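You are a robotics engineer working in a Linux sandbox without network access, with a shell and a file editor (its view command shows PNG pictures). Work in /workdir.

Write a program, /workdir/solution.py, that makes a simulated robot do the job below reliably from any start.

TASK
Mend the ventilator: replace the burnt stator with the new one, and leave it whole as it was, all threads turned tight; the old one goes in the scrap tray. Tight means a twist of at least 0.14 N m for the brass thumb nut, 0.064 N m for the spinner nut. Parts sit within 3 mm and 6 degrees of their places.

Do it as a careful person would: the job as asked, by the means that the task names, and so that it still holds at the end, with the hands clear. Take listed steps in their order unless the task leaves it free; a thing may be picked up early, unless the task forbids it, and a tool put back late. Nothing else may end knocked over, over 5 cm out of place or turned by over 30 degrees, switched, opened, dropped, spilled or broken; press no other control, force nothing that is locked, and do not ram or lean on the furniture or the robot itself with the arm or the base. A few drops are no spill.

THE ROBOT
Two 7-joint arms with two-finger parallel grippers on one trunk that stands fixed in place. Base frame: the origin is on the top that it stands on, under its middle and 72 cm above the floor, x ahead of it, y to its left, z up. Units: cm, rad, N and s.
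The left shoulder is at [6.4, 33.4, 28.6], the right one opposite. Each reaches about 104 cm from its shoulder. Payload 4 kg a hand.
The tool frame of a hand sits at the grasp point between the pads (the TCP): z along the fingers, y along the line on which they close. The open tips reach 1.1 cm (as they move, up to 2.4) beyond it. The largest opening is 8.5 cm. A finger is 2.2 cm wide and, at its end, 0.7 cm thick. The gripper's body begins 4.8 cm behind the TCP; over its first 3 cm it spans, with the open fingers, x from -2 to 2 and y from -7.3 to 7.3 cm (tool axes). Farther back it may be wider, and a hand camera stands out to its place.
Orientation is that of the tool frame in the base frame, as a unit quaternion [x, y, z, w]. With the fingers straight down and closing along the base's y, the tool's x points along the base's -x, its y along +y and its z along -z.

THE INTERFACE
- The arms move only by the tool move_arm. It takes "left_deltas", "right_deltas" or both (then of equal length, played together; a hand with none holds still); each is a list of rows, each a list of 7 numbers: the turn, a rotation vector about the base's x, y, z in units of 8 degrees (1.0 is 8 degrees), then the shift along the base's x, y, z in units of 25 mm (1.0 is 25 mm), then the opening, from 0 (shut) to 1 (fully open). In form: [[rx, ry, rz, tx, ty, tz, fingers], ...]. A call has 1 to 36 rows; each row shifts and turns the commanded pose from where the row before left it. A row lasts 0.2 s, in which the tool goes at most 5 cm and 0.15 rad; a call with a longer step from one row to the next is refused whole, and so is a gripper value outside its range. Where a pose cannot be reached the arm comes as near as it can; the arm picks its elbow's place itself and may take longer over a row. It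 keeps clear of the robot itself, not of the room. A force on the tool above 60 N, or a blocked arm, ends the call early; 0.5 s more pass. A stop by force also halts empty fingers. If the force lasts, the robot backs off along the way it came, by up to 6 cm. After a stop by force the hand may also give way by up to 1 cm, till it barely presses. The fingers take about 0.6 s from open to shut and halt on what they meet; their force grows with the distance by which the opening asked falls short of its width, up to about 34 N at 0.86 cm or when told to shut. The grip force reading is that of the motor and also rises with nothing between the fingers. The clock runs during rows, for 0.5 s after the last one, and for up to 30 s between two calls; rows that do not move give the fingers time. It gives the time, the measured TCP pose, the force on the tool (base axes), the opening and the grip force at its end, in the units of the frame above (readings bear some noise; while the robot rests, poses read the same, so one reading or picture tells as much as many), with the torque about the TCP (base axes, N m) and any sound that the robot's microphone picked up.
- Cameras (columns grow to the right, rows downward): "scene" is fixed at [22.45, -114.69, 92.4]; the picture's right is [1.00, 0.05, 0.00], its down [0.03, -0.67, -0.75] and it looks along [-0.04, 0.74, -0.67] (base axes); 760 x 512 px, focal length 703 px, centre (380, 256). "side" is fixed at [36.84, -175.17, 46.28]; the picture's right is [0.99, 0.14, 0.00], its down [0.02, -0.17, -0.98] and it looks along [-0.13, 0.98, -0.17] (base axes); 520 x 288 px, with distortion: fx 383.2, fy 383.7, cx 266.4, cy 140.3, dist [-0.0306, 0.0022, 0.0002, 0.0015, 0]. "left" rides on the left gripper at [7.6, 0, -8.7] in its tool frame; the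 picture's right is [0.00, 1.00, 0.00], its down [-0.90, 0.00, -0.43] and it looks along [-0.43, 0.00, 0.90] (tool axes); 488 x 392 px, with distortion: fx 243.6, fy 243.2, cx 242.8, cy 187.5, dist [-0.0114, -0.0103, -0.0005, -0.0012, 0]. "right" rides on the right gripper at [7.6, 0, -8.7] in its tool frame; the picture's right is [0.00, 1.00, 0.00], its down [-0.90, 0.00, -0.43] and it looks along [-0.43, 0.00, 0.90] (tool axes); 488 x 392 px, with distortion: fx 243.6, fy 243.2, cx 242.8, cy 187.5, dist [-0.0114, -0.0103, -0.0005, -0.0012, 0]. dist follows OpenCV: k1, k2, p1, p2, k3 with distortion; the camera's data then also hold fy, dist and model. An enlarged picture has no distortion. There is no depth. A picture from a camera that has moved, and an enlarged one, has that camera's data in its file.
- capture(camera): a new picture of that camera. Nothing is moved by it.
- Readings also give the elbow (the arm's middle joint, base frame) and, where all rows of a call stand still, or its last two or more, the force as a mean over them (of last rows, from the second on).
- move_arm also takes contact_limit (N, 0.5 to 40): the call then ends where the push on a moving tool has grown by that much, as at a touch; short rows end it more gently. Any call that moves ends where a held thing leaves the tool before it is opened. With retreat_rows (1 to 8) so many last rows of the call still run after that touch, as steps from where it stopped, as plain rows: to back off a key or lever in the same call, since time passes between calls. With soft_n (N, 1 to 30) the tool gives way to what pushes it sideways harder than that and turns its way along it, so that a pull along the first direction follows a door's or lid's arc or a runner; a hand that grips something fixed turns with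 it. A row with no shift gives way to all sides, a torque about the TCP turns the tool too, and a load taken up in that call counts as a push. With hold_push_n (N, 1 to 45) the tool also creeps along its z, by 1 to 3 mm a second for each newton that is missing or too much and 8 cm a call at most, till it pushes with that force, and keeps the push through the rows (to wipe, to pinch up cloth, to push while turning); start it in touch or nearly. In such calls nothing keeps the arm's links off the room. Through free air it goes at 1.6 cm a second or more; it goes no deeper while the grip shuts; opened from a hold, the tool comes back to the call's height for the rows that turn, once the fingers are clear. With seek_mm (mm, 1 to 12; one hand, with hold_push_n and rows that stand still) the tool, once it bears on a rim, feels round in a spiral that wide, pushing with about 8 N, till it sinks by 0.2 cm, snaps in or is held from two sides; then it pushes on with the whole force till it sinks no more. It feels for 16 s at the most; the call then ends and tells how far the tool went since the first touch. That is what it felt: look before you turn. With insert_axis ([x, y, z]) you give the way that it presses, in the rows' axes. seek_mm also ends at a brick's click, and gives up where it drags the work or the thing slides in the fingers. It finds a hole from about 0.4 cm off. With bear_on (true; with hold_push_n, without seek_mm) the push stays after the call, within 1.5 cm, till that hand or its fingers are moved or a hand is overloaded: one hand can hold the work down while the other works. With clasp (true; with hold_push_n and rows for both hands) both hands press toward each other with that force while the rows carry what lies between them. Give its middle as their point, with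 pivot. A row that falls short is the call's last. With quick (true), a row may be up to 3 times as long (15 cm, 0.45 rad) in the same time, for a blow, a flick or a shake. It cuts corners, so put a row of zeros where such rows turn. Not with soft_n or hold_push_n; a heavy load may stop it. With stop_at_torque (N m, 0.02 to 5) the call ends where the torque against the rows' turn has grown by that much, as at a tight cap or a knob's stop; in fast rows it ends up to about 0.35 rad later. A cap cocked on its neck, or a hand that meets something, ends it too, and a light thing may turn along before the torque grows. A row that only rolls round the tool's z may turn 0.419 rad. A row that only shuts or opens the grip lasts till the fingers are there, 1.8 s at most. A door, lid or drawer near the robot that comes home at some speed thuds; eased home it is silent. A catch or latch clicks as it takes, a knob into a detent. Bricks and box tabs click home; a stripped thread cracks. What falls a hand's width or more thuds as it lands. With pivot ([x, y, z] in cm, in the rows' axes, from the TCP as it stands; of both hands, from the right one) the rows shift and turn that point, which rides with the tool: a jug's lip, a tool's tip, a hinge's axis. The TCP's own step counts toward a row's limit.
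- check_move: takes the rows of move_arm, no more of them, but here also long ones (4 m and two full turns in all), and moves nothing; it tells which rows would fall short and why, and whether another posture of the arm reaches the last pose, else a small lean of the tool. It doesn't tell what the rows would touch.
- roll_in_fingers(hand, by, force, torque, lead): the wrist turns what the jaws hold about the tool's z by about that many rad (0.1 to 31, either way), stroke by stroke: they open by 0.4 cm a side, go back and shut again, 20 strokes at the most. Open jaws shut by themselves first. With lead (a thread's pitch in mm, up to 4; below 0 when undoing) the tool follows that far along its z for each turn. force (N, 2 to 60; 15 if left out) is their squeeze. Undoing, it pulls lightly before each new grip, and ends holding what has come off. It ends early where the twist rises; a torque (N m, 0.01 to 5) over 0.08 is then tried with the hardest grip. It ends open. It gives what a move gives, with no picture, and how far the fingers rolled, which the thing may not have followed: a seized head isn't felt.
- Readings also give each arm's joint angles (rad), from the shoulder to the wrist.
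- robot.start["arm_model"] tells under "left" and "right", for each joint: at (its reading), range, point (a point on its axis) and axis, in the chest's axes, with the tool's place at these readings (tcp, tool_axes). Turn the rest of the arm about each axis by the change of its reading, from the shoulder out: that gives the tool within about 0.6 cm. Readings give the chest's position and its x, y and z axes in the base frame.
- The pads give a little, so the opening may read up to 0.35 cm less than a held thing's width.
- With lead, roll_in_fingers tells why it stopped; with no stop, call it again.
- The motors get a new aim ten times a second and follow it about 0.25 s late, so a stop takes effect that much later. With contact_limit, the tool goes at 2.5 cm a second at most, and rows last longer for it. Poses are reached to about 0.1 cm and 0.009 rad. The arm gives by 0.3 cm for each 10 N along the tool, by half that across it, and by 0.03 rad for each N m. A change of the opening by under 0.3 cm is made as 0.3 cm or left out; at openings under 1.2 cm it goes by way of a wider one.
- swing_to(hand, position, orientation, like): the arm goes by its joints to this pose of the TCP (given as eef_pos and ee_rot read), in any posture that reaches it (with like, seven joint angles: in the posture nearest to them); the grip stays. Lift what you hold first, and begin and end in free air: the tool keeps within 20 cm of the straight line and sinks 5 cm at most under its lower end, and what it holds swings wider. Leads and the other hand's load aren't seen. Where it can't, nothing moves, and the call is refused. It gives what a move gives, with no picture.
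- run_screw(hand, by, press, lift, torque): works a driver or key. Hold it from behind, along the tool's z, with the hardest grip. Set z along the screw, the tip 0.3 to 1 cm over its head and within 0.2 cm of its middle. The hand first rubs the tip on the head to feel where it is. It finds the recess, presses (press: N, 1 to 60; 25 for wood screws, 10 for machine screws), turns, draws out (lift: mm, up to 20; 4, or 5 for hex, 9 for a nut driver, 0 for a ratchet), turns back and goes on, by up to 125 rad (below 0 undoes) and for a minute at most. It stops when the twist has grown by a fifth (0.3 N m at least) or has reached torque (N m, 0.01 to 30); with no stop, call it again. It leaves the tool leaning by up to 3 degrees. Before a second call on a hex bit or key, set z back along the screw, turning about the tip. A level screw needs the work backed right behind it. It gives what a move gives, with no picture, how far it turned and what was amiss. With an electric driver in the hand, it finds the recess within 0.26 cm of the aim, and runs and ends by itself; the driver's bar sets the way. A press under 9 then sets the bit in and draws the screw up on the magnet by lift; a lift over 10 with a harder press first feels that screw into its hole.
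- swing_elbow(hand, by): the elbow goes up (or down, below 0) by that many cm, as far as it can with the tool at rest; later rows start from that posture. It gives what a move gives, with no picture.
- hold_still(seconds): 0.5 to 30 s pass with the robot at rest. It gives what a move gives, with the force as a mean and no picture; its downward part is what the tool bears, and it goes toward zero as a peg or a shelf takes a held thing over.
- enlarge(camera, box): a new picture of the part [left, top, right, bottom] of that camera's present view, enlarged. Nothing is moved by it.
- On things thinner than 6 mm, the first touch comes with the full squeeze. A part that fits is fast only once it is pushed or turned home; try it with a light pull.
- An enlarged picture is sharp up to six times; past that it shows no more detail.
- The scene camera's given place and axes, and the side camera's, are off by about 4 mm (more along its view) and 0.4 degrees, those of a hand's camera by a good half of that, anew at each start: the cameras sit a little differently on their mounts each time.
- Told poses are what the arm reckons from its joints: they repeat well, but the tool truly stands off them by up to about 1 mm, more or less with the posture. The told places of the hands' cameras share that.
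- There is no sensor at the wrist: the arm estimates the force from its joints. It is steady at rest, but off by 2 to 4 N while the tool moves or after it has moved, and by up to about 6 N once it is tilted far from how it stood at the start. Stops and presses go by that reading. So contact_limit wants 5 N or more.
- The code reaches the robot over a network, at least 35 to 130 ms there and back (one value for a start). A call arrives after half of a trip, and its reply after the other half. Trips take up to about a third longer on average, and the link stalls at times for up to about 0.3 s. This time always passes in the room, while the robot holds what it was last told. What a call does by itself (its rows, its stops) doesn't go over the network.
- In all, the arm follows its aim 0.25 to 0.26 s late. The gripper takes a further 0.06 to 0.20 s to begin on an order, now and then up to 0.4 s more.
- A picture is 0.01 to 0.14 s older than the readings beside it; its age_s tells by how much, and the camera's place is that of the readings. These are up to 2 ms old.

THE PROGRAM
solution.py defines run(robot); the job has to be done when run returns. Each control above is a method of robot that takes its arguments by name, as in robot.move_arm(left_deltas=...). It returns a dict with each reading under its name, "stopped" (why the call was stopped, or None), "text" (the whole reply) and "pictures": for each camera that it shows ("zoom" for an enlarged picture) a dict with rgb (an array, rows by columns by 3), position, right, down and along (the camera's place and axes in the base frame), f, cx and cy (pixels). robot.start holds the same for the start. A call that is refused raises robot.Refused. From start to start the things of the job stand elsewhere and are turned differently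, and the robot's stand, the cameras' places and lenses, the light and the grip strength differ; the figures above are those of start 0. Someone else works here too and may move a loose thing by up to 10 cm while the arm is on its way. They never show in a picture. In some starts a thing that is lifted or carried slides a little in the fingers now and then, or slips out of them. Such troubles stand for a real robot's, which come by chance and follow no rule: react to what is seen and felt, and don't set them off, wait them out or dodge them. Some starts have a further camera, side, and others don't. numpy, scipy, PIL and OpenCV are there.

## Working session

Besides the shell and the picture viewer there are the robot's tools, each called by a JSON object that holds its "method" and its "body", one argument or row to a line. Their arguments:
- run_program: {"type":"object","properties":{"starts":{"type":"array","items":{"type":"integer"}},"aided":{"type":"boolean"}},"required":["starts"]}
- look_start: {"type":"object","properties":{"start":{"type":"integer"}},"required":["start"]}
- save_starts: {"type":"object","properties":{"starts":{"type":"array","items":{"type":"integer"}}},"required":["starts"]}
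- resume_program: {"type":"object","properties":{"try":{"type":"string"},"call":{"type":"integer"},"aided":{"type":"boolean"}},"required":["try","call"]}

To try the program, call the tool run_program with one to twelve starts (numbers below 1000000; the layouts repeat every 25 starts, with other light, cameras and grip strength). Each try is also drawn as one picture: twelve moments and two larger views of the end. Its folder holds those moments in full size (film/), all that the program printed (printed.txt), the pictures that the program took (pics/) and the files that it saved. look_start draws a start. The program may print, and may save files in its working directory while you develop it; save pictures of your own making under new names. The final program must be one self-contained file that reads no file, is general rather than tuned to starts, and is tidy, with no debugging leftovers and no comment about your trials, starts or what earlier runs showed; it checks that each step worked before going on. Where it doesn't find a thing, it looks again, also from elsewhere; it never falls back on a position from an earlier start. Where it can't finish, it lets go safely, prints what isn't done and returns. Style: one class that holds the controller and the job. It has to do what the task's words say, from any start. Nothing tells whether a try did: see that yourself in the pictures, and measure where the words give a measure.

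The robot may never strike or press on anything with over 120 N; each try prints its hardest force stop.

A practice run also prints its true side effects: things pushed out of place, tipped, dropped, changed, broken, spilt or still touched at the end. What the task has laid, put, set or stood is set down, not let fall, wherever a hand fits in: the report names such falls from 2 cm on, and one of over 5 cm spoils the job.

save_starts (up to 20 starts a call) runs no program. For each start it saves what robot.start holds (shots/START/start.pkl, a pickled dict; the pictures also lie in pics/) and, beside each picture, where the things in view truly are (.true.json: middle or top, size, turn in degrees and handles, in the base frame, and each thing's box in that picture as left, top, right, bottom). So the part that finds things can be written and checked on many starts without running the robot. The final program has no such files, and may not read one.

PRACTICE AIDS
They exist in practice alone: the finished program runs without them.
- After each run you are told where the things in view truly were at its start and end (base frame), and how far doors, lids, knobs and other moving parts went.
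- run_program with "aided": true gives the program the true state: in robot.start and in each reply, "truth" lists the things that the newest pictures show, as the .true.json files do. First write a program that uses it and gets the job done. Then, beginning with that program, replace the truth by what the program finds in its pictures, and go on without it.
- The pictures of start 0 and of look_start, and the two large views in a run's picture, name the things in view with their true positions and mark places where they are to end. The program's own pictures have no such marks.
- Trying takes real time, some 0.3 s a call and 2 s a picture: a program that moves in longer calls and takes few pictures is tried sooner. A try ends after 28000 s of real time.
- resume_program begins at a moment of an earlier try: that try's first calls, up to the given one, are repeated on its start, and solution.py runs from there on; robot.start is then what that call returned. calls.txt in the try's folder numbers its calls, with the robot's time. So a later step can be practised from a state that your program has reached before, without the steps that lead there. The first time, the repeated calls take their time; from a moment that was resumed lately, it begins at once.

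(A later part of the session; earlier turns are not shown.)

{"method": "run_program", "body": {
  "starts": [1100,1107,1111,1112,1114,1116,1118,1121,1123,1134,1153,1156],
  "aided": true
}}

```text
start 1100: the program ran to its end; ended at 1535 s after 910 calls; force stops 0; side effects: none; picture: runs/037_start1100/film.png
truly, at the start (base frame, cm): rear motor shell middle [19.2, -25.0, 5.0], turned 90.0 degrees; new stator middle [6.7, -45.2, 2.2], turned 171.0 degrees; front motor shell middle [19.2, -25.0, 7.0], turned 90.0 degrees; fan impeller middle [19.6, -24.5, 12.1], turned 90.0 degrees; dust collar middle [19.2, -25.0, 9.5], turned 90.0 degrees; brass thumb nut middle [22.1, -27.9, 8.3], turned 90.0 degrees; brass thumb nut middle [16.3, -22.1, 8.3], turned 90.0 degrees; spinner nut middle [19.2, -25.0, 15.0], turned 90.0 degrees; burnt stator middle [19.2, -25.0, 4.3], turned 90.0 degrees; scrap tray top [20.7, 4.0, 0.4], turned -90.0 degrees
truly, at the end (base frame, cm): rear motor shell middle [19.2, -25.0, 5.0], turned 90.0 degrees; new stator middle [19.3, -25.0, 4.3], turned -90.0 degrees; cage rotor middle [19.2, -25.0, 7.6], turned 89.0 degrees; front motor shell middle [19.2, -24.9, 7.0], turned 90.0 degrees; fan impeller middle [19.6, -24.4, 12.1], turned 92.0 degrees; dust collar middle [19.2, -25.0, 9.5], turned 68.0 degrees; brass thumb nut middle [22.2, -27.9, 8.3], turned -111.0 degrees; brass thumb nut middle [16.3, -22.0, 8.3], turned 70.0 degrees; spinner nut middle [19.2, -25.0, 15.0], turned -57.0 degrees; burnt stator middle [20.8, 4.2, 2.6], turned 90.0 degrees; scrap tray top [20.7, 4.0, 0.4], turned -90.0 degrees
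t0']
[740 1283s] take collar left 0 269.81
[744 1286s]    inspect collar True 0.72 [22.5, -14.61, 0.0] err [-0.1, -0.01, 0.0]  tilt 0  rec 70
[750 1294s] insert left 659.87
[756 1299s]    held collar True 0.4 moved [-0.0, 0.04, 0.0] tilt 0.1 err [-0.04, 0.04, 0.01]  tilt 0 rec 71
[766 1313s]    inspect collar True 0.65 [19.12, -25.05, 8.8] err [-0.08, -0.05, -0.0]  tilt 0 built rec 72
[766 1313s] install impeller
[772 1320s]    seat impeller 0.51 ('err', [-0.09, -0.01]) 29.8 ['rear moto [19.2, -25.0, 5.0] y90 t0', 'cage roto [19.2, -25.0, 7.6] y126 t0']
[772 1320s] take impeller left 0 378.4
[780 1326s]    inspect impeller True 0.68 [0.04, -19.0, 0.0] err [-0.05, 0.05, 0.0] 0.4 tilt 0  rec 75
[786 1335s] insert left 359.77
[792 1343s]    held impeller True 0.48 moved [0.04, 0.02, -0.0] tilt 0.3 err [0.03, -0.02, 0.11] -0.3 tilt 0 rec 76
[804 1357s]    inspect impeller True 0.68 [19.12, -25.02, 10.4] err [0.04, 0.02, -0.0] -0.6 tilt 0 built rec 78
[804 1357s] install spinner
[809 1361s]    seat spinner 0.64 ('err', [-0.1, -0.03]) -0.1 ['rear moto [19.2, -25.0, 5.0] y90 t0', 'cage roto [19.2, -25.0, 7.6] y126 t0']
[809 1361s] take spinner left 0 29.76
[814 1365s]    inspect spinner True 0.4 [24.07, -9.99, 0.0] err [-0.03, 0.01, 0.0]  tilt 0  rec 80
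[822 1376s] insert left 29.87
[829 1382s]    held spinner True 0.4 moved [-0.01, 0.04, 0.0] tilt 0.0 err [-0.1, 0.02, 0.0]  tilt 0 rec 81
[839 1392s]    inspect spinner True 0.45 [19.08, -25.06, 14.04] err [-0.12, -0.06, -0.06]  tilt 0 built rec 83
[839 1392s] screw_on spinner
[845 1397s]    inspect spinner True 0.41 [19.09, -25.02, 14.04] err [-0.11, -0.02, -0.06]  tilt 0 built rec 85
[851 1404s] bar_blades ('spinner', 336, 0, 120)
[854 1412s] wind ('spinner', 336, 0, 120) -2.5 0.4
[863 1450s] tighten ('spinner', 336, 0, 120)
[869 1483s] comes_off ('spinner', 336, 0, 120)
[874 1491s]     comes_off -> False
[899 1518s] centred; first 0 ['cage roto [19.2, -25.0, 7.6] y89 t0', 'fan impel [19.6, -24.4, 12.1] y92 t0']
[901 1523s] withdraw
[908 1533s] swing left
[910 1535s] ['rear moto [19.2, -25.0, 5.0] y90 t0', 'new stato [19.3, -25.0, 4.3] y-90 t0', 'cage roto [19.2, -25.0, 7.6] y89 t0', 'front mot [19.2, -24.9, 7.0] y90 t0', 'fan impel [19.6, -24.4, 12.1] y92 t0', 'dust coll [19.2, -25.0, 9.5] y68 t0', 'brass thu [22.2, -27.9, 8.3] y-111 t0', 'brass thu [16.3, -22.0, 8.3] y70 t0', 'spinner n [19.2, -25.0, 15.0] y-57 t0', 'burnt sta [20.8, 4.2, 2.6] y90 t0', 'scrap tra [20.7, 4.0, 0.4] y-90 tNone']
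[910 1535s] DONE

start 1107: the program ran to its end; ended at 1672 s after 1046 calls; force stops 0; side effects: none; picture: runs/037_start1107/film.png
truly, at the start (base frame, cm): rear motor shell middle [14.2, -10.0, 5.0], turned 90.0 degrees; new stator middle [2.8, -21.0, 2.2], turned 103.0 degrees; front motor shell middle [14.2, -10.0, 7.0], turned 90.0 degrees; fan impeller middle [14.6, -9.5, 12.1], turned 90.0 degrees; brass thumb nut middle [17.1, -13.0, 8.3], turned 90.0 degrees; brass thumb nut middle [11.2, -7.1, 8.3], turned 90.0 degrees; spinner nut middle [14.2, -10.0, 15.0], turned 90.0 degrees; burnt stator middle [14.2, -10.0, 4.3], turned 90.0 degrees; scrap tray top [15.7, 19.0, 0.4], turned -90.0 degrees
truly, at the end (base frame, cm): rear motor shell middle [14.3, -10.0, 5.0], turned 90.0 degrees; new stator middle [14.2, -9.9, 4.3], turned 90.0 degrees; cage rotor middle [14.3, -10.0, 7.6], turned 85.0 degrees; front motor shell middle [14.2, -9.9, 7.0], turned 90.0 degrees; fan impeller middle [14.7, -9.4, 12.1], turned 88.0 degrees; brass thumb nut middle [17.2, -12.9, 8.3], turned -173.0 degrees; brass thumb nut middle [11.3, -7.0, 8.3], turned 85.0 degrees; spinner nut middle [14.3, -10.0, 15.0], turned -119.0 degrees; burnt stator middle [15.7, 19.0, 2.6], turned 90.0 degrees; scrap tray top [15.7, 19.0, 0.4], turned -90.0 degrees
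851 1388s] take collar left 0 299.97
[855 1391s]    inspect collar True 0.72 [18.01, 3.45, 0.0] err [0.01, 0.05, 0.0]  tilt 0  rec 88
[864 1402s] insert left 300.13
[870 1407s]    held collar True 0.46 moved [-0.01, 0.01, 0.0] tilt 0.0 err [-0.01, 0.02, -0.03]  tilt 0 rec 89
[880 1421s]    inspect collar True 0.6 [14.19, -10.0, 8.8] err [-0.01, 0.0, -0.0]  tilt 0 built rec 90
[880 1421s] install impeller
[887 1431s] swing left
[894 1439s]    seat impeller 0.37 ('err', [0.05, -0.03]) 21.8 ['rear moto [14.2, -10.0, 5.0] y91 t0', 'cage roto [14.2, -10.0, 7.6] y118 t0']
[894 1439s] take impeller right 0 41.09
[902 1447s]    inspect impeller True 0.71 [16.49, -59.47, 0.0] err [0.01, -0.0, 0.0] 0.0 tilt 0  rec 93
[911 1458s] insert right 51.81
[921 1469s]    held impeller True 0.49 moved [0.08, -0.03, -0.0] tilt 0.2 err [0.09, 0.03, 0.07] 0.0 tilt 0 rec 94
[930 1481s]    inspect impeller True 0.68 [14.3, -9.99, 10.4] err [0.1, -0.06, -0.0] -0.6 tilt 0 built rec 96
[930 1481s] install spinner
[935 1488s] swing right
[946 1500s]    seat spinner 0.65 ('err', [0.05, 0.06]) 0.1 ['rear moto [14.2, -10.0, 5.0] y91 t0', 'cage roto [14.2, -10.0, 7.6] y118 t0']
[946 1500s] take spinner left 0 300.23
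[951 1506s]    inspect spinner True 0.39 [-2.99, -11.54, 0.0] err [0.01, 0.06, 0.0]  tilt 0  rec 98
[957 1515s] insert left 660.13
[963 1520s]    held spinner True 0.44 moved [0.01, 0.06, 0.0] tilt 0.1 err [0.0, 0.04, -0.03]  tilt 0 rec 99
[974 1532s]    inspect spinner True 0.39 [14.25, -9.91, 14.04] err [-0.05, 0.09, -0.06]  tilt 0 built rec 101
[974 1532s] screw_on spinner
[980 1537s]    inspect spinner True 0.4 [14.27, -9.93, 14.04] err [-0.03, 0.07, -0.06]  tilt 0 built rec 103
[986 1544s] bar_blades ('spinner', 282, 0, 120)
[990 1552s] wind ('spinner', 282, 0, 120) -2.5 0.4
[999 1588s] tighten ('spinner', 282, 0, 120)
[1005 1622s] comes_off ('spinner', 282, 0, 120)
[1010 1629s]     comes_off -> False
[1036 1655s] centred; first 0 ['cage roto [14.3, -10.0, 7.6] y85 t0', 'fan impel [14.7, -9.4, 12.1] y88 t0']
[1038 1660s] withdraw
[1044 1670s] swing left
[1046 1672s] ['rear moto [14.3, -10.0, 5.0] y90 t0', 'new stato [14.2, -9.9, 4.3] y90 t0', 'cage roto [14.3, -10.0, 7.6] y85 t0', 'front mot [14.2, -9.9, 7.0] y90 t0', 'fan impel [14.7, -9.4, 12.1] y88 t0', 'brass thu [17.2, -12.9, 8.3] y-173 t0', 'brass thu [11.3, -7.0, 8.3] y85 t0', 'spinner n [14.3, -10.0, 15.0] y-119 t0', 'burnt sta [15.7, 19.0, 2.6] y90 t0', 'scrap tra [15.7, 19.0, 0.4] y-90 tNone']
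[1046 1672s] DONE

start 1111: the program ran to its end; ended at 1565 s after 930 calls; force stops 0; side effects: none; picture: runs/037_start1111/film.png
truly, at the start (base frame, cm): rear motor shell middle [19.2, -15.0, 5.0], turned 90.0 degrees; new stator middle [19.1, -34.1, 2.2], turned -87.0 degrees; front motor shell middle [19.2, -15.0, 7.0], turned 90.0 degrees; fan impeller middle [19.6, -14.5, 12.1], turned 90.0 degrees; brass thumb nut middle [22.1, -18.0, 8.3], turned 90.0 degrees; brass thumb nut middle [16.2, -12.1, 8.3], turned 90.0 degrees; spinner nut middle [19.2, -15.0, 15.0], turned 90.0 degrees; burnt stator middle [19.2, -15.0, 4.3], turned 90.0 degrees; scrap tray top [20.7, 14.0, 0.4], turned -90.0 degrees
truly, at the end (base frame, cm): rear motor shell middle [19.2, -15.0, 5.0], turned 90.0 degrees; new stator middle [19.1, -14.9, 4.3], turned -90.0 degrees; cage rotor middle [19.1, -14.9, 7.6], turned 84.0 degrees; front motor shell middle [19.2, -14.9, 7.0], turned 90.0 degrees; fan impeller middle [19.5, -14.4, 12.1], turned 88.0 degrees; brass thumb nut middle [22.1, -17.9, 8.3], turned -144.0 degrees; brass thumb nut middle [16.2, -12.0, 8.3], turned -129.0 degrees; spinner nut middle [19.2, -14.9, 15.0], turned -71.0 degrees; burnt stator middle [20.6, 13.9, 2.6], turned 90.0 degrees; scrap tray top [20.7, 14.0, 0.4], turned -90.0 degrees
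15.0, 7.6] y133 t0']
[747 1296s] take collar left 0 300.47
[751 1300s]    inspect collar True 0.67 [7.6, -10.13, 0.0] err [0.0, 0.07, 0.0]  tilt 0  rec 70
[758 1310s] insert left 300.37
[764 1315s]    held collar True 0.37 moved [0.03, 0.01, -0.0] tilt 0.0 err [-0.04, -0.04, -0.02]  tilt 0 rec 71
[774 1329s]    inspect collar True 0.56 [19.13, -14.93, 8.8] err [0.03, 0.07, -0.0]  tilt 0 built rec 72
[774 1329s] install impeller
[781 1339s] swing left
[788 1347s]    seat impeller 0.38 ('err', [-0.08, 0.03]) 38.5 ['rear moto [19.2, -15.0, 5.0] y90 t0', 'cage roto [19.1, -15.0, 7.6] y133 t0']
[788 1347s] take impeller right 0 26.51
[796 1354s]    inspect impeller True 0.69 [20.89, -56.61, 0.0] err [0.05, 0.12, 0.0] 0.5 tilt 0  rec 75
[805 1366s] insert right 38.49
[813 1375s]    held impeller True 0.48 moved [0.03, -0.05, 0.0] tilt 0.5 err [0.0, 0.02, 0.09] 0.4 tilt 0 rec 76
[822 1386s]    inspect impeller True 0.66 [19.12, -14.97, 10.4] err [-0.05, -0.02, -0.0] -0.0 tilt 0 built rec 78
[822 1386s] install spinner
[835 1400s]    seat spinner 0.64 ('err', [-0.05, 0.11]) 0.4 ['rear moto [19.2, -15.0, 5.0] y90 t0', 'cage roto [19.1, -15.0, 7.6] y133 t0']
[835 1400s] take spinner left 0 59.99
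[839 1403s]    inspect spinner True 0.38 [16.49, 1.92, 0.0] err [-0.01, 0.02, 0.0]  tilt 0  rec 80
[845 1412s] insert left 60.37
[852 1418s]    held spinner True 0.39 moved [-0.01, -0.0, 0.0] tilt 0.3 err [-0.0, 0.03, 0.06]  tilt 0 rec 81
[861 1428s]    inspect spinner True 0.37 [19.13, -14.94, 14.04] err [0.03, 0.06, -0.06]  tilt 0 built rec 83
[861 1428s] screw_on spinner
[868 1438s]    inspect spinner True 0.38 [19.17, -14.88, 14.04] err [0.07, 0.12, -0.06]  tilt 0 built rec 85
[871 1443s] bar_blades ('spinner', 288, 0, 120)
[874 1449s] wind ('spinner', 288, 0, 120) -2.5 0.4
[883 1486s] tighten ('spinner', 288, 0, 120)
[887 1512s] comes_off ('spinner', 288, 0, 120)
[892 1518s]     comes_off -> False
[921 1548s] centred; first 0 ['cage roto [19.1, -14.9, 7.6] y84 t0', 'fan impel [19.5, -14.4, 12.1] y88 t0']
[923 1553s] withdraw
[928 1562s] swing left
[930 1564s] ['rear moto [19.2, -15.0, 5.0] y90 t0', 'new stato [19.1, -14.9, 4.3] y-90 t0', 'cage roto [19.1, -14.9, 7.6] y84 t0', 'front mot [19.2, -14.9, 7.0] y90 t0', 'fan impel [19.5, -14.4, 12.1] y88 t0', 'brass thu [22.1, -17.9, 8.3] y-144 t0', 'brass thu [16.2, -12.0, 8.3] y-129 t0', 'spinner n [19.2, -14.9, 15.0] y-71 t0', 'burnt sta [20.6, 13.9, 2.6] y90 t0', 'scrap tra [20.7, 14.0, 0.4] y-90 tNone']
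[930 1564s] DONE

start 1112: the program ran to its end; ended at 1686 s after 1055 calls; force stops 0; side effects: none; picture: runs/037_start1112/film.png
truly, at the start (base frame, cm): rear motor shell middle [19.2, -25.0, 5.0], turned 90.0 degrees; new stator middle [21.3, -54.1, 2.2], turned -16.0 degrees; front motor shell middle [19.2, -25.0, 7.0], turned 90.0 degrees; fan impeller middle [19.6, -24.5, 12.1], turned 90.0 degrees; dust collar middle [19.2, -25.0, 9.5], turned 90.0 degrees; brass thumb nut middle [22.1, -27.9, 8.3], turned 90.0 degrees; brass thumb nut middle [16.3, -22.1, 8.3], turned 90.0 degrees; spinner nut middle [19.2, -25.0, 15.0], turned 90.0 degrees; burnt stator middle [19.2, -25.0, 4.3], turned 90.0 degrees; scrap tray top [20.7, 4.0, 0.4], turned -90.0 degrees
truly, at the end (base frame, cm): rear motor shell middle [19.2, -25.0, 5.0], turned 90.0 degrees; new stator middle [19.2, -24.9, 4.3], turned 0.0 degrees; cage rotor middle [19.2, -24.9, 7.6], turned 87.0 degrees; front motor shell middle [19.2, -24.9, 7.0], turned 90.0 degrees; fan impeller middle [19.6, -24.4, 12.1], turned 91.0 degrees; dust collar middle [19.2, -24.9, 9.5], turned 38.0 degrees; brass thumb nut middle [22.2, -27.9, 8.3], turned -109.0 degrees; brass thumb nut middle [16.3, -22.0, 8.3], turned -117.0 degrees; spinner nut middle [19.2, -24.9, 15.0], turned -33.0 degrees; burnt stator middle [20.6, 4.1, 2.6], turned 90.0 degrees; scrap tray top [20.7, 4.0, 0.4], turned -90.0 degrees
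 0.0]  tilt 0  rec 92
[876 1440s] insert left 300.06
[883 1446s]    held collar True 0.49 moved [0.02, 0.03, 0.0] tilt 0.0 err [0.01, 0.01, -0.01]  tilt 0 rec 93
[893 1459s]    inspect collar True 0.62 [19.22, -24.94, 8.8] err [0.02, 0.06, 0.0]  tilt 0 built rec 94
[893 1459s] install impeller
[900 1466s]    seat impeller 0.47 ('err', [0.05, 0.05]) 25.8 ['rear moto [19.2, -25.0, 5.0] y91 t0', 'cage roto [19.2, -25.0, 7.6] y124 t0']
[900 1466s] take impeller left 0 373.32
[910 1475s]    inspect impeller True 0.7 [-1.46, -19.11, 0.0] err [0.0, 0.04, 0.0] 0.5 tilt 0  rec 97
[917 1484s] insert left 355.79
[923 1492s]    held impeller True 0.54 moved [-0.09, 0.08, 0.0] tilt 0.0 err [-0.0, 0.03, 0.05] 0.8 tilt 0 rec 98
[932 1500s]    held impeller True 0.55 moved [-0.02, 0.02, 0.0] tilt 0.4 err [0.03, 0.02, 0.13] 0.8 tilt 1 rec 99
[948 1516s]    inspect impeller True 0.67 [19.24, -24.9, 10.4] err [0.09, 0.05, 0.0] 0.1 tilt 0 built rec 101
[948 1516s] install spinner
[954 1521s]    seat spinner 0.68 ('err', [0.06, 0.09]) 0.1 ['rear moto [19.2, -25.0, 5.0] y91 t0', 'cage roto [19.2, -25.0, 7.6] y124 t0']
[954 1521s] take spinner left 0 390.02
[959 1525s]    inspect spinner True 0.42 [22.52, -8.62, 0.0] err [-0.08, -0.02, 0.0]  tilt 0  rec 103
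[966 1534s] insert left 390.06
[974 1542s]    held spinner True 0.4 moved [-0.04, 0.02, -0.0] tilt 0.5 err [-0.11, -0.07, -0.06]  tilt 1 rec 104
[986 1552s]    inspect spinner True 0.41 [19.23, -24.97, 14.04] err [0.03, 0.03, -0.06]  tilt 0 built rec 106
[986 1552s] screw_on spinner
[993 1558s]    inspect spinner True 0.42 [19.24, -24.9, 14.04] err [0.04, 0.1, -0.06]  tilt 0 built rec 108
[998 1565s] bar_blades ('spinner', 330, 0, 120)
[1001 1572s] wind ('spinner', 330, 0, 120) -2.5 0.4
[1010 1610s] tighten ('spinner', 330, 0, 120)
[1014 1636s] comes_off ('spinner', 330, 0, 120)
[1019 1642s]     comes_off -> False
[1044 1668s] centred; first 0 ['cage roto [19.2, -24.9, 7.6] y87 t0', 'fan impel [19.6, -24.4, 12.1] y91 t0']
[1046 1673s] withdraw
[1053 1684s] swing left
[1055 1686s] ['rear moto [19.2, -25.0, 5.0] y90 t0', 'new stato [19.2, -24.9, 4.3] y0 t0', 'cage roto [19.2, -24.9, 7.6] y87 t0', 'front mot [19.2, -24.9, 7.0] y90 t0', 'fan impel [19.6, -24.4, 12.1] y91 t0', 'dust coll [19.2, -24.9, 9.5] y38 t0', 'brass thu [22.2, -27.9, 8.3] y-109 t0', 'brass thu [16.3, -22.0, 8.3] y-117 t0', 'spinner n [19.2, -24.9, 15.0] y-33 t0', 'burnt sta [20.6, 4.1, 2.6] y90 t0', 'scrap tra [20.7, 4.0, 0.4] y-90 tNone']
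[1055 1686s] DONE

start 1114: the program ran to its end; ended at 1509 s after 909 calls; force stops 0; side effects: none; picture: runs/037_start1114/film.png
truly, at the start (base frame, cm): rear motor shell middle [19.2, -25.0, 5.0], turned 90.0 degrees; new stator middle [12.4, -45.9, 2.2], turned 147.0 degrees; front motor shell middle [19.2, -25.0, 7.0], turned 90.0 degrees; fan impeller middle [19.6, -24.5, 12.1], turned 90.0 degrees; dust collar middle [19.2, -25.0, 9.5], turned 90.0 degrees; brass thumb nut middle [22.1, -27.9, 8.3], turned 90.0 degrees; brass thumb nut middle [16.3, -22.1, 8.3], turned 90.0 degrees; spinner nut middle [19.2, -25.0, 15.0], turned 90.0 degrees; burnt stator middle [19.2, -25.0, 4.3], turned 90.0 degrees; scrap tray top [20.7, 4.0, 0.4], turned -90.0 degrees
truly, at the end (base frame, cm): rear motor shell middle [19.3, -25.0, 5.0], turned 90.0 degrees; new stator middle [19.2, -25.0, 4.3], turned -180.0 degrees; cage rotor middle [19.2, -25.0, 7.6], turned 90.0 degrees; front motor shell middle [19.2, -25.0, 7.0], turned 90.0 degrees; fan impeller middle [19.6, -24.5, 12.1], turned 93.0 degrees; dust collar middle [19.2, -25.0, 9.5], turned 91.0 degrees; brass thumb nut middle [22.2, -27.9, 8.3], turned -143.0 degrees; brass thumb nut middle [16.3, -22.0, 8.3], turned 174.0 degrees; spinner nut middle [19.2, -25.0, 15.0], turned -175.0 degrees; burnt stator middle [20.8, 4.1, 2.6], turned 90.0 degrees; scrap tray top [20.7, 4.0, 0.4], turned -90.0 degrees
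1244s] take collar left 0 300.29
[735 1248s]    inspect collar True 0.71 [22.34, -10.04, 0.0] err [-0.06, -0.04, 0.0]  tilt 0  rec 70
[744 1258s] insert left 300.29
[750 1264s]    held collar True 0.47 moved [-0.02, 0.03, 0.0] tilt 0.0 err [-0.01, -0.01, -0.0]  tilt 0 rec 71
[758 1277s]    inspect collar True 0.61 [19.18, -25.03, 8.8] err [-0.02, 0.07, -0.0]  tilt 0 built rec 72
[758 1277s] install impeller
[763 1281s]    seat impeller 0.51 ('err', [-0.02, -0.0]) 26.2 ['rear moto [19.2, -25.0, 5.0] y91 t0', 'cage roto [19.2, -25.0, 7.6] y124 t0']
[763 1281s] take impeller left -18 165.09
[773 1291s]    inspect impeller True 0.8 [23.93, 25.96, 0.0] err [0.02, -0.11, 0.0] -0.2 tilt 0  rec 75
[780 1299s] insert left 266.22
[789 1311s]    held impeller True 0.63 moved [0.01, -0.1, 0.0] tilt 0.1 err [0.08, 0.1, -0.09] 0.5 tilt 0 rec 76
[799 1323s]    inspect impeller True 0.77 [19.21, -25.01, 10.4] err [0.07, 0.03, -0.0] 0.1 tilt 0 built rec 78
[799 1323s] install spinner
[804 1332s]    seat spinner 0.65 ('err', [0.05, -0.03]) 0.3 ['rear moto [19.2, -25.0, 5.0] y91 t0', 'cage roto [19.2, -25.0, 7.6] y124 t0']
[804 1332s] take spinner left 0 90.01
[809 1336s]    inspect spinner True 0.43 [11.95, -10.12, 0.0] err [0.05, -0.02, 0.0]  tilt 0  rec 80
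[818 1347s] insert left 450.29
[827 1357s]    held spinner True 0.42 moved [0.05, -0.04, 0.0] tilt 0.3 err [0.05, -0.11, -0.03]  tilt 0 rec 81
[839 1368s]    inspect spinner True 0.39 [19.18, -25.1, 14.04] err [-0.02, -0.1, -0.06]  tilt 0 built rec 83
[839 1368s] screw_on spinner
[846 1376s]    inspect spinner True 0.41 [19.16, -25.03, 14.04] err [-0.04, -0.03, -0.06]  tilt 0 built rec 85
[850 1382s] bar_blades ('spinner', 336, 0, 120)
[853 1389s] wind ('spinner', 336, 0, 120) -2.5 0.4
[862 1428s] tighten ('spinner', 336, 0, 120)
[868 1462s] comes_off ('spinner', 336, 0, 120)
[873 1469s]     comes_off -> False
[898 1493s] centred; first 0 ['cage roto [19.2, -25.0, 7.6] y90 t0', 'fan impel [19.6, -24.5, 12.1] y93 t0']
[900 1497s] withdraw
[907 1507s] swing left
[909 1509s] ['rear moto [19.3, -25.0, 5.0] y90 t0', 'new stato [19.2, -25.0, 4.3] y-180 t0', 'cage roto [19.2, -25.0, 7.6] y90 t0', 'front mot [19.2, -25.0, 7.0] y90 t0', 'fan impel [19.6, -24.5, 12.1] y93 t0', 'dust coll [19.2, -25.0, 9.5] y91 t0', 'brass thu [22.2, -27.9, 8.3] y-143 t0', 'brass thu [16.3, -22.0, 8.3] y174 t0', 'spinner n [19.2, -25.0, 15.0] y-175 t0', 'burnt sta [20.8, 4.1, 2.6] y90 t0', 'scrap tra [20.7, 4.0, 0.4] y-90 tNone']
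[909 1509s] DONE

start 1116: the program ran to its end; ended at 1609 s after 948 calls; force stops 0; side effects: none; picture: runs/037_start1116/film.png
truly, at the start (base frame, cm): rear motor shell middle [14.2, -10.0, 5.0], turned 90.0 degrees; new stator middle [22.6, -39.3, 2.2], turned -179.0 degrees; front motor shell middle [14.2, -10.0, 7.0], turned 90.0 degrees; fan impeller middle [14.6, -9.5, 12.1], turned 90.0 degrees; dust collar middle [14.2, -10.0, 9.5], turned 90.0 degrees; brass thumb nut middle [17.1, -12.9, 8.3], turned 90.0 degrees; brass thumb nut middle [11.3, -7.1, 8.3], turned 90.0 degrees; spinner nut middle [14.2, -10.0, 15.0], turned 90.0 degrees; burnt stator middle [14.2, -10.0, 4.3], turned 90.0 degrees; scrap tray top [15.7, 19.0, 0.4], turned -90.0 degrees
truly, at the end (base frame, cm): rear motor shell middle [14.2, -10.0, 5.0], turned 90.0 degrees; new stator middle [14.1, -9.9, 4.3], turned -180.0 degrees; cage rotor middle [14.2, -9.9, 7.6], turned 84.0 degrees; front motor shell middle [14.2, -9.9, 7.0], turned 90.0 degrees; fan impeller middle [14.6, -9.4, 12.1], turned 88.0 degrees; dust collar middle [14.2, -9.9, 9.5], turned 95.0 degrees; brass thumb nut middle [17.2, -12.9, 8.3], turned -93.0 degrees; brass thumb nut middle [11.2, -7.0, 8.3], turned 152.0 degrees; spinner nut middle [14.2, -9.9, 15.0], turned -54.0 degrees; burnt stator middle [15.7, 19.1, 2.6], turned 90.0 degrees; scrap tray top [15.7, 19.0, 0.4], turned -90.0 degrees
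[779 1360s] take collar left 0 270.0
[783 1364s]    inspect collar True 0.79 [18.01, 1.85, 0.0] err [0.01, -0.05, 0.0]  tilt 0  rec 72
[792 1375s] insert left 270.08
[798 1380s]    held collar True 0.51 moved [-0.01, 0.07, 0.0] tilt 0.2 err [0.08, -0.02, -0.01]  tilt 0 rec 73
[806 1392s]    inspect collar True 0.64 [14.21, -9.95, 8.8] err [0.01, -0.05, 0.0]  tilt 0 built rec 74
[806 1392s] install impeller
[811 1397s]    seat impeller 0.5 ('err', [0.04, 0.09]) 24.4 ['rear moto [14.2, -10.0, 5.0] y90 t0', 'cage roto [14.2, -9.9, 7.6] y120 t0']
[811 1397s] take impeller left 0 250.78
[819 1404s]    inspect impeller True 0.66 [-3.03, -19.06, 0.0] err [0.03, -0.03, 0.0] -0.1 tilt 0  rec 77
[827 1413s] insert left 294.43
[833 1419s]    held impeller True 0.5 moved [-0.07, 0.05, -0.0] tilt 0.3 err [0.11, 0.02, 0.04] 0.3 tilt 0 rec 78
[842 1431s]    inspect impeller True 0.67 [14.22, -9.98, 10.4] err [0.1, 0.05, 0.0] 0.3 tilt 0 built rec 80
[842 1431s] install spinner
[846 1434s]    seat spinner 0.68 ('err', [-0.01, 0.04]) 0.1 ['rear moto [14.2, -10.0, 5.0] y90 t0', 'cage roto [14.2, -9.9, 7.6] y120 t0']
[846 1434s] take spinner left 0 300.23
[850 1437s]    inspect spinner True 0.47 [20.99, 6.48, 0.0] err [-0.01, 0.08, 0.0]  tilt 0  rec 82
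[859 1448s] insert left 300.08
[865 1454s]    held spinner True 0.4 moved [-0.02, 0.1, 0.0] tilt 0.1 err [0.06, 0.03, 0.05]  tilt 0 rec 83
[874 1464s]    inspect spinner True 0.42 [14.18, -9.93, 14.04] err [-0.02, -0.03, -0.06]  tilt 0 built rec 85
[874 1464s] screw_on spinner
[880 1468s]    inspect spinner True 0.45 [14.19, -9.9, 14.04] err [-0.01, 0.0, -0.06]  tilt 0 built rec 87
[886 1475s] bar_blades ('spinner', 282, 0, 120)
[890 1484s] wind ('spinner', 282, 0, 120) -2.5 0.4
[899 1521s] tighten ('spinner', 282, 0, 120)
[905 1554s] comes_off ('spinner', 282, 0, 120)
[910 1561s]     comes_off -> False
[933 1586s] swing right
[939 1592s] centred; first 0 ['cage roto [14.2, -9.9, 7.6] y84 t0', 'fan impel [14.6, -9.4, 12.1] y88 t0']
[941 1597s] withdraw
[946 1606s] swing left
[948 1608s] ['rear moto [14.2, -10.0, 5.0] y90 t0', 'new stato [14.1, -9.9, 4.3] y-180 t0', 'cage roto [14.2, -9.9, 7.6] y84 t0', 'front mot [14.2, -9.9, 7.0] y90 t0', 'fan impel [14.6, -9.4, 12.1] y88 t0', 'dust coll [14.2, -9.9, 9.5] y95 t0', 'brass thu [17.2, -12.9, 8.3] y-93 t0', 'brass thu [11.2, -7.0, 8.3] y152 t0', 'spinner n [14.2, -9.9, 15.0] y-54 t0', 'burnt sta [15.7, 19.1, 2.6] y90 t0', 'scrap tra [15.7, 19.0, 0.4] y-90 tNone']
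[948 1608s] DONE

start 1118: the program ran to its end; ended at 1477 s after 905 calls; force stops 0; side effects: none; picture: runs/037_start1118/film.png
truly, at the start (base frame, cm): rear motor shell middle [19.2, -25.0, 5.0], turned 90.0 degrees; new stator middle [25.1, -40.3, 2.2], turned 8.0 degrees; cage rotor middle [19.2, -25.0, 7.6], turned 90.0 degrees; front motor shell middle [19.2, -25.0, 7.0], turned 90.0 degrees; fan impeller middle [19.6, -24.5, 12.1], turned 90.0 degrees; dust collar middle [19.2, -25.0, 9.5], turned 90.0 degrees; brass thumb nut middle [22.1, -27.9, 8.3], turned 90.0 degrees; brass thumb nut middle [16.3, -22.1, 8.3], turned 90.0 degrees; spinner nut middle [19.2, -25.0, 15.0], turned 90.0 degrees; burnt stator middle [19.2, -25.0, 4.3], turned 90.0 degrees; scrap tray top [20.7, 4.0, 0.4], turned -90.0 degrees; scrap tray middle [20.7, 4.0, 1.3], turned 90.0 degrees
truly, at the end (base frame, cm): rear motor shell middle [19.2, -25.0, 5.0], turned 91.0 degrees; new stator middle [19.2, -25.0, 4.3], turned 91.0 degrees; cage rotor middle [19.2, -25.1, 7.6], turned 92.0 degrees; front motor shell middle [19.2, -25.0, 7.0], turned 91.0 degrees; fan impeller middle [19.6, -24.5, 12.1], turned 91.0 degrees; dust collar middle [19.2, -25.0, 9.5], turned 106.0 degrees; brass thumb nut middle [22.2, -27.9, 8.3], turned -113.0 degrees; brass thumb nut middle [16.3, -22.1, 8.3], turned -110.0 degrees; spinner nut middle [19.2, -25.1, 15.0], turned -57.0 degrees; burnt stator middle [20.6, 3.9, 2.6], turned 90.0 degrees; scrap tray top [20.7, 4.0, 0.4], turned -90.0 degrees
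23s] take collar left 0 359.56
[729 1228s]    inspect collar True 0.79 [7.55, -18.96, 0.0] err [-0.05, 0.04, 0.0]  tilt 0  rec 71
[738 1238s] insert left 359.64
[747 1245s]    held collar True 0.52 moved [0.0, 0.04, -0.0] tilt 0.1 err [-0.07, 0.01, -0.0]  tilt 0 rec 72
[757 1258s]    inspect collar True 0.63 [19.1, -25.04, 8.8] err [-0.1, -0.04, -0.0]  tilt 0 built rec 73
[757 1258s] install impeller
[763 1265s]    seat impeller 0.58 ('err', [-0.08, 0.01]) 28.2 ['rear moto [19.2, -25.0, 5.0] y91 t0', 'cage roto [19.2, -25.0, 7.6] y124 t0']
[763 1265s] take impeller left -18 166.12
[771 1272s]    inspect impeller True 0.74 [24.02, 26.01, 0.0] err [0.12, -0.06, 0.0] 0.0 tilt 0  rec 76
[778 1280s] insert left 268.23
[787 1292s]    held impeller True 0.63 moved [0.01, -0.03, -0.0] tilt 0.2 err [-0.05, -0.06, 0.09] 0.2 tilt 0 rec 77
[797 1303s]    inspect impeller True 0.73 [19.15, -24.99, 10.4] err [-0.02, -0.05, -0.0] -0.2 tilt 0 built rec 79
[797 1303s] install spinner
[802 1310s]    seat spinner 0.68 ('err', [-0.03, 0.01]) -0.4 ['rear moto [19.2, -25.0, 5.0] y91 t0', 'cage roto [19.2, -25.0, 7.6] y124 t0']
[802 1310s] take spinner left 0 29.64
[807 1314s]    inspect spinner True 0.43 [22.61, -8.55, 0.0] err [-0.09, -0.05, 0.0]  tilt 0  rec 81
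[816 1325s] insert left 29.64
[823 1332s]    held spinner True 0.37 moved [-0.04, 0.03, 0.0] tilt 0.1 err [-0.13, 0.01, 0.0]  tilt 0 rec 82
[834 1342s]    inspect spinner True 0.44 [19.11, -25.06, 14.04] err [-0.09, -0.06, -0.06]  tilt 0 built rec 84
[834 1342s] screw_on spinner
[841 1348s]    inspect spinner True 0.44 [19.13, -25.03, 14.04] err [-0.07, -0.03, -0.06]  tilt 0 built rec 86
[846 1354s] bar_blades ('spinner', 336, 0, 120)
[850 1362s] wind ('spinner', 336, 0, 120) -2.5 0.4
[859 1400s] tighten ('spinner', 336, 0, 120)
[863 1426s] comes_off ('spinner', 336, 0, 120)
[868 1434s]     comes_off -> False
[894 1461s] centred; first -1 ['cage roto [19.2, -25.1, 7.6] y92 t0', 'fan impel [19.6, -24.5, 12.1] y91 t0']
[896 1465s] withdraw
[903 1475s] swing left
[905 1477s] ['rear moto [19.2, -25.0, 5.0] y91 t0', 'new stato [19.2, -25.0, 4.3] y91 t0', 'cage roto [19.2, -25.1, 7.6] y92 t0', 'front mot [19.2, -25.0, 7.0] y91 t0', 'fan impel [19.6, -24.5, 12.1] y91 t0', 'dust coll [19.2, -25.0, 9.5] y106 t0', 'brass thu [22.2, -27.9, 8.3] y-113 t0', 'brass thu [16.3, -22.1, 8.3] y-110 t0', 'spinner n [19.2, -25.1, 15.0] y-57 t0', 'burnt sta [20.6, 3.9, 2.6] y90 t0', 'scrap tra [20.7, 4.0, 0.4] y-90 tNone']
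[905 1477s] DONE

start 1121: the program ran to its end; ended at 1612 s after 1022 calls; force stops 0; side effects: none; picture: runs/037_start1121/film.png
truly, at the start (base frame, cm): rear motor shell middle [19.2, -15.0, 5.0], turned 90.0 degrees; new stator middle [26.6, -29.2, 2.2], turned -163.0 degrees; front motor shell middle [19.2, -15.0, 7.0], turned 90.0 degrees; fan impeller middle [19.6, -14.5, 12.1], turned 90.0 degrees; dust collar middle [19.2, -15.0, 9.5], turned 90.0 degrees; brass thumb nut middle [22.1, -17.9, 8.3], turned 90.0 degrees; brass thumb nut middle [16.3, -12.1, 8.3], turned 90.0 degrees; spinner nut middle [19.2, -15.0, 15.0], turned 90.0 degrees; burnt stator middle [19.2, -15.0, 4.3], turned 90.0 degrees; scrap tray top [20.7, 14.0, 0.4], turned -90.0 degrees
truly, at the end (base frame, cm): rear motor shell middle [19.2, -14.9, 5.0], turned 90.0 degrees; new stator middle [19.1, -15.0, 4.3], turned -91.0 degrees; cage rotor middle [19.1, -15.0, 7.6], turned 83.0 degrees; front motor shell middle [19.2, -14.9, 7.0], turned 89.0 degrees; fan impeller middle [19.6, -14.5, 12.1], turned 87.0 degrees; dust collar middle [19.2, -14.9, 9.5], turned 133.0 degrees; brass thumb nut middle [22.1, -17.9, 8.3], turned -116.0 degrees; brass thumb nut middle [16.2, -12.0, 8.3], turned -130.0 degrees; spinner nut middle [19.1, -15.0, 15.0], turned -104.0 degrees; burnt stator middle [20.6, 14.1, 2.6], turned 90.0 degrees; scrap tray top [20.7, 14.0, 0.4], turned -90.0 degrees
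 inspect collar True 0.72 [8.93, -8.49, 0.0] err [0.03, 0.01, 0.0]  tilt 0  rec 87
[834 1348s] insert left 329.95
[840 1353s]    held collar True 0.43 moved [-0.01, 0.07, 0.0] tilt 0.1 err [-0.08, 0.03, -0.02]  tilt 0 rec 88
[847 1364s]    inspect collar True 0.66 [19.12, -14.98, 8.8] err [0.02, 0.02, 0.0]  tilt 0 built rec 89
[847 1364s] install impeller
[852 1368s]    seat impeller 0.49 ('err', [-0.07, 0.09]) 38.1 ['rear moto [19.2, -15.0, 5.0] y90 t0', 'cage roto [19.1, -15.0, 7.6] y132 t0']
[852 1368s] take impeller left 0 354.56
[859 1373s]    inspect impeller True 0.7 [-0.01, -19.06, 0.0] err [0.04, 0.11, 0.0] 0.5 tilt 0  rec 92
[868 1383s] insert left 308.14
[878 1392s]    held impeller True 0.48 moved [-0.01, -0.01, 0.0] tilt 0.2 err [0.07, 0.09, 0.03] 0.5 tilt 0 rec 93
[890 1405s]    inspect impeller True 0.65 [19.14, -14.91, 10.4] err [0.06, 0.05, 0.0] 0.4 tilt 0 built rec 95
[890 1405s] install spinner
[899 1416s] swing left
[906 1424s]    seat spinner 0.59 ('err', [-0.13, 0.06]) -0.0 ['rear moto [19.2, -15.0, 5.0] y90 t0', 'cage roto [19.1, -15.0, 7.6] y132 t0']
[906 1424s] take spinner right 0 60.05
[914 1432s]    inspect spinner True 0.41 [7.5, 11.03, 0.0] err [-0.0, -0.07, 0.0]  tilt 0  rec 97
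[920 1441s] insert right 59.95
[928 1449s]    held spinner True 0.37 moved [-0.02, 0.14, -0.0] tilt 0.2 err [-0.05, -0.03, 0.08]  tilt 0 rec 98
[939 1459s]    inspect spinner True 0.44 [19.07, -15.0, 14.04] err [-0.13, 0.0, -0.06]  tilt 0 built rec 100
[939 1459s] screw_on spinner
[944 1466s] swing right
[957 1480s]    inspect spinner True 0.43 [19.15, -14.92, 14.04] err [-0.05, 0.08, -0.06]  tilt 0 built rec 102
[960 1484s] bar_blades ('spinner', 288, 0, 120)
[963 1491s] wind ('spinner', 288, 0, 120) -2.5 0.4
[972 1529s] tighten ('spinner', 288, 0, 120)
[978 1562s] comes_off ('spinner', 288, 0, 120)
[983 1568s]     comes_off -> False
[1012 1596s] centred; first 0 ['cage roto [19.1, -15.0, 7.6] y83 t0', 'fan impel [19.6, -14.5, 12.1] y87 t0']
[1014 1601s] withdraw
[1020 1610s] swing left
[1022 1612s] ['rear moto [19.2, -14.9, 5.0] y90 t0', 'new stato [19.1, -15.0, 4.3] y-91 t0', 'cage roto [19.1, -15.0, 7.6] y83 t0', 'front mot [19.2, -14.9, 7.0] y89 t0', 'fan impel [19.6, -14.5, 12.1] y87 t0', 'dust coll [19.2, -14.9, 9.5] y133 t0', 'brass thu [22.1, -17.9, 8.3] y-116 t0', 'brass thu [16.2, -12.0, 8.3] y-130 t0', 'spinner n [19.1, -15.0, 15.0] y-104 t0', 'burnt sta [20.6, 14.1, 2.6] y90 t0', 'scrap tra [20.7, 14.0, 0.4] y-90 tNone']
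[1022 1612s] DONE

start 1123: the program ran to its end; ended at 1799 s after 1111 calls; force stops 0; side effects: none; picture: runs/037_start1123/film.png
truly, at the start (base frame, cm): rear motor shell middle [14.2, -10.0, 5.0], turned 90.0 degrees; new stator middle [21.7, -28.2, 2.2], turned -6.0 degrees; front motor shell middle [14.2, -10.0, 7.0], turned 90.0 degrees; fan impeller middle [14.6, -9.5, 12.1], turned 90.0 degrees; dust collar middle [14.2, -10.0, 9.5], turned 90.0 degrees; brass thumb nut middle [17.1, -13.0, 8.3], turned 90.0 degrees; brass thumb nut middle [11.2, -7.1, 8.3], turned 90.0 degrees; spinner nut middle [14.2, -10.0, 15.0], turned 90.0 degrees; burnt stator middle [14.2, -10.0, 4.3], turned 90.0 degrees; scrap tray top [15.7, 19.0, 0.4], turned -90.0 degrees
truly, at the end (base frame, cm): rear motor shell middle [14.1, -10.0, 5.0], turned 90.0 degrees; new stator middle [14.1, -9.9, 4.3], turned 0.0 degrees; cage rotor middle [14.1, -9.9, 7.6], turned 83.0 degrees; front motor shell middle [14.1, -9.9, 7.0], turned 90.0 degrees; fan impeller middle [14.5, -9.4, 12.1], turned 88.0 degrees; dust collar middle [14.1, -9.9, 9.5], turned 80.0 degrees; brass thumb nut middle [17.1, -12.9, 8.3], turned 66.0 degrees; brass thumb nut middle [11.2, -7.0, 8.3], turned -179.0 degrees; spinner nut middle [14.1, -9.9, 15.0], turned -148.0 degrees; burnt stator middle [15.6, 19.0, 2.6], turned 90.0 degrees; scrap tray top [15.7, 19.0, 0.4], turned -90.0 degrees
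s]    inspect collar True 0.69 [17.92, 3.38, 0.0] err [-0.08, 0.08, 0.0]  tilt 0  rec 89
[914 1517s] insert left 300.7
[920 1522s]    held collar True 0.37 moved [0.04, -0.05, -0.0] tilt 0.2 err [0.04, 0.02, 0.09]  tilt 0 rec 90
[927 1533s]    inspect collar True 0.59 [14.11, -9.87, 8.8] err [0.01, 0.03, 0.0]  tilt 0 built rec 91
[927 1533s] install impeller
[937 1546s] swing left
[946 1556s]    seat impeller 0.41 ('err', [0.03, 0.14]) 23.9 ['rear moto [14.2, -10.0, 5.0] y90 t0', 'cage roto [14.2, -9.9, 7.6] y119 t0']
[946 1556s] take impeller right 0 -78.02
[956 1571s]    inspect impeller True 0.69 [-6.03, 20.08, 0.0] err [-0.0, 0.13, 0.0] 0.1 tilt 0  rec 94
[963 1580s] insert right 83.94
[970 1590s]    held impeller True 0.53 moved [0.04, 0.13, 0.0] tilt 0.2 err [0.09, 0.12, 0.04] -0.1 tilt 1 rec 95
[982 1604s]    inspect impeller True 0.66 [14.19, -9.83, 10.4] err [0.07, 0.2, 0.0] -0.5 tilt 0 built rec 97
[982 1604s] install spinner
[990 1612s] swing right
[1001 1629s]    seat spinner 0.57 ('err', [-0.08, 0.14]) 0.7 ['rear moto [14.2, -10.0, 5.0] y90 t0', 'cage roto [14.2, -9.9, 7.6] y119 t0']
[1001 1629s] take spinner left 0 210.53
[1012 1638s]    inspect spinner True 0.39 [-5.99, -28.01, 0.0] err [0.11, -0.01, 0.0]  tilt 0  rec 99
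[1021 1648s] insert left 570.7
[1027 1655s]    held spinner True 0.37 moved [-0.05, -0.06, -0.0] tilt 0.2 err [0.02, 0.03, -0.04]  tilt 0 rec 100
[1036 1663s]    inspect spinner True 0.38 [14.17, -9.84, 14.04] err [-0.03, 0.16, -0.06]  tilt 0 built rec 102
[1036 1663s] screw_on spinner
[1042 1669s]    inspect spinner True 0.37 [14.15, -9.85, 14.04] err [-0.05, 0.15, -0.06]  tilt 0 built rec 104
[1048 1676s] bar_blades ('spinner', 283, 0, 120)
[1052 1684s] wind ('spinner', 283, 0, 120) -2.5 0.4
[1061 1721s] tighten ('spinner', 283, 0, 120)
[1065 1746s] comes_off ('spinner', 283, 0, 120)
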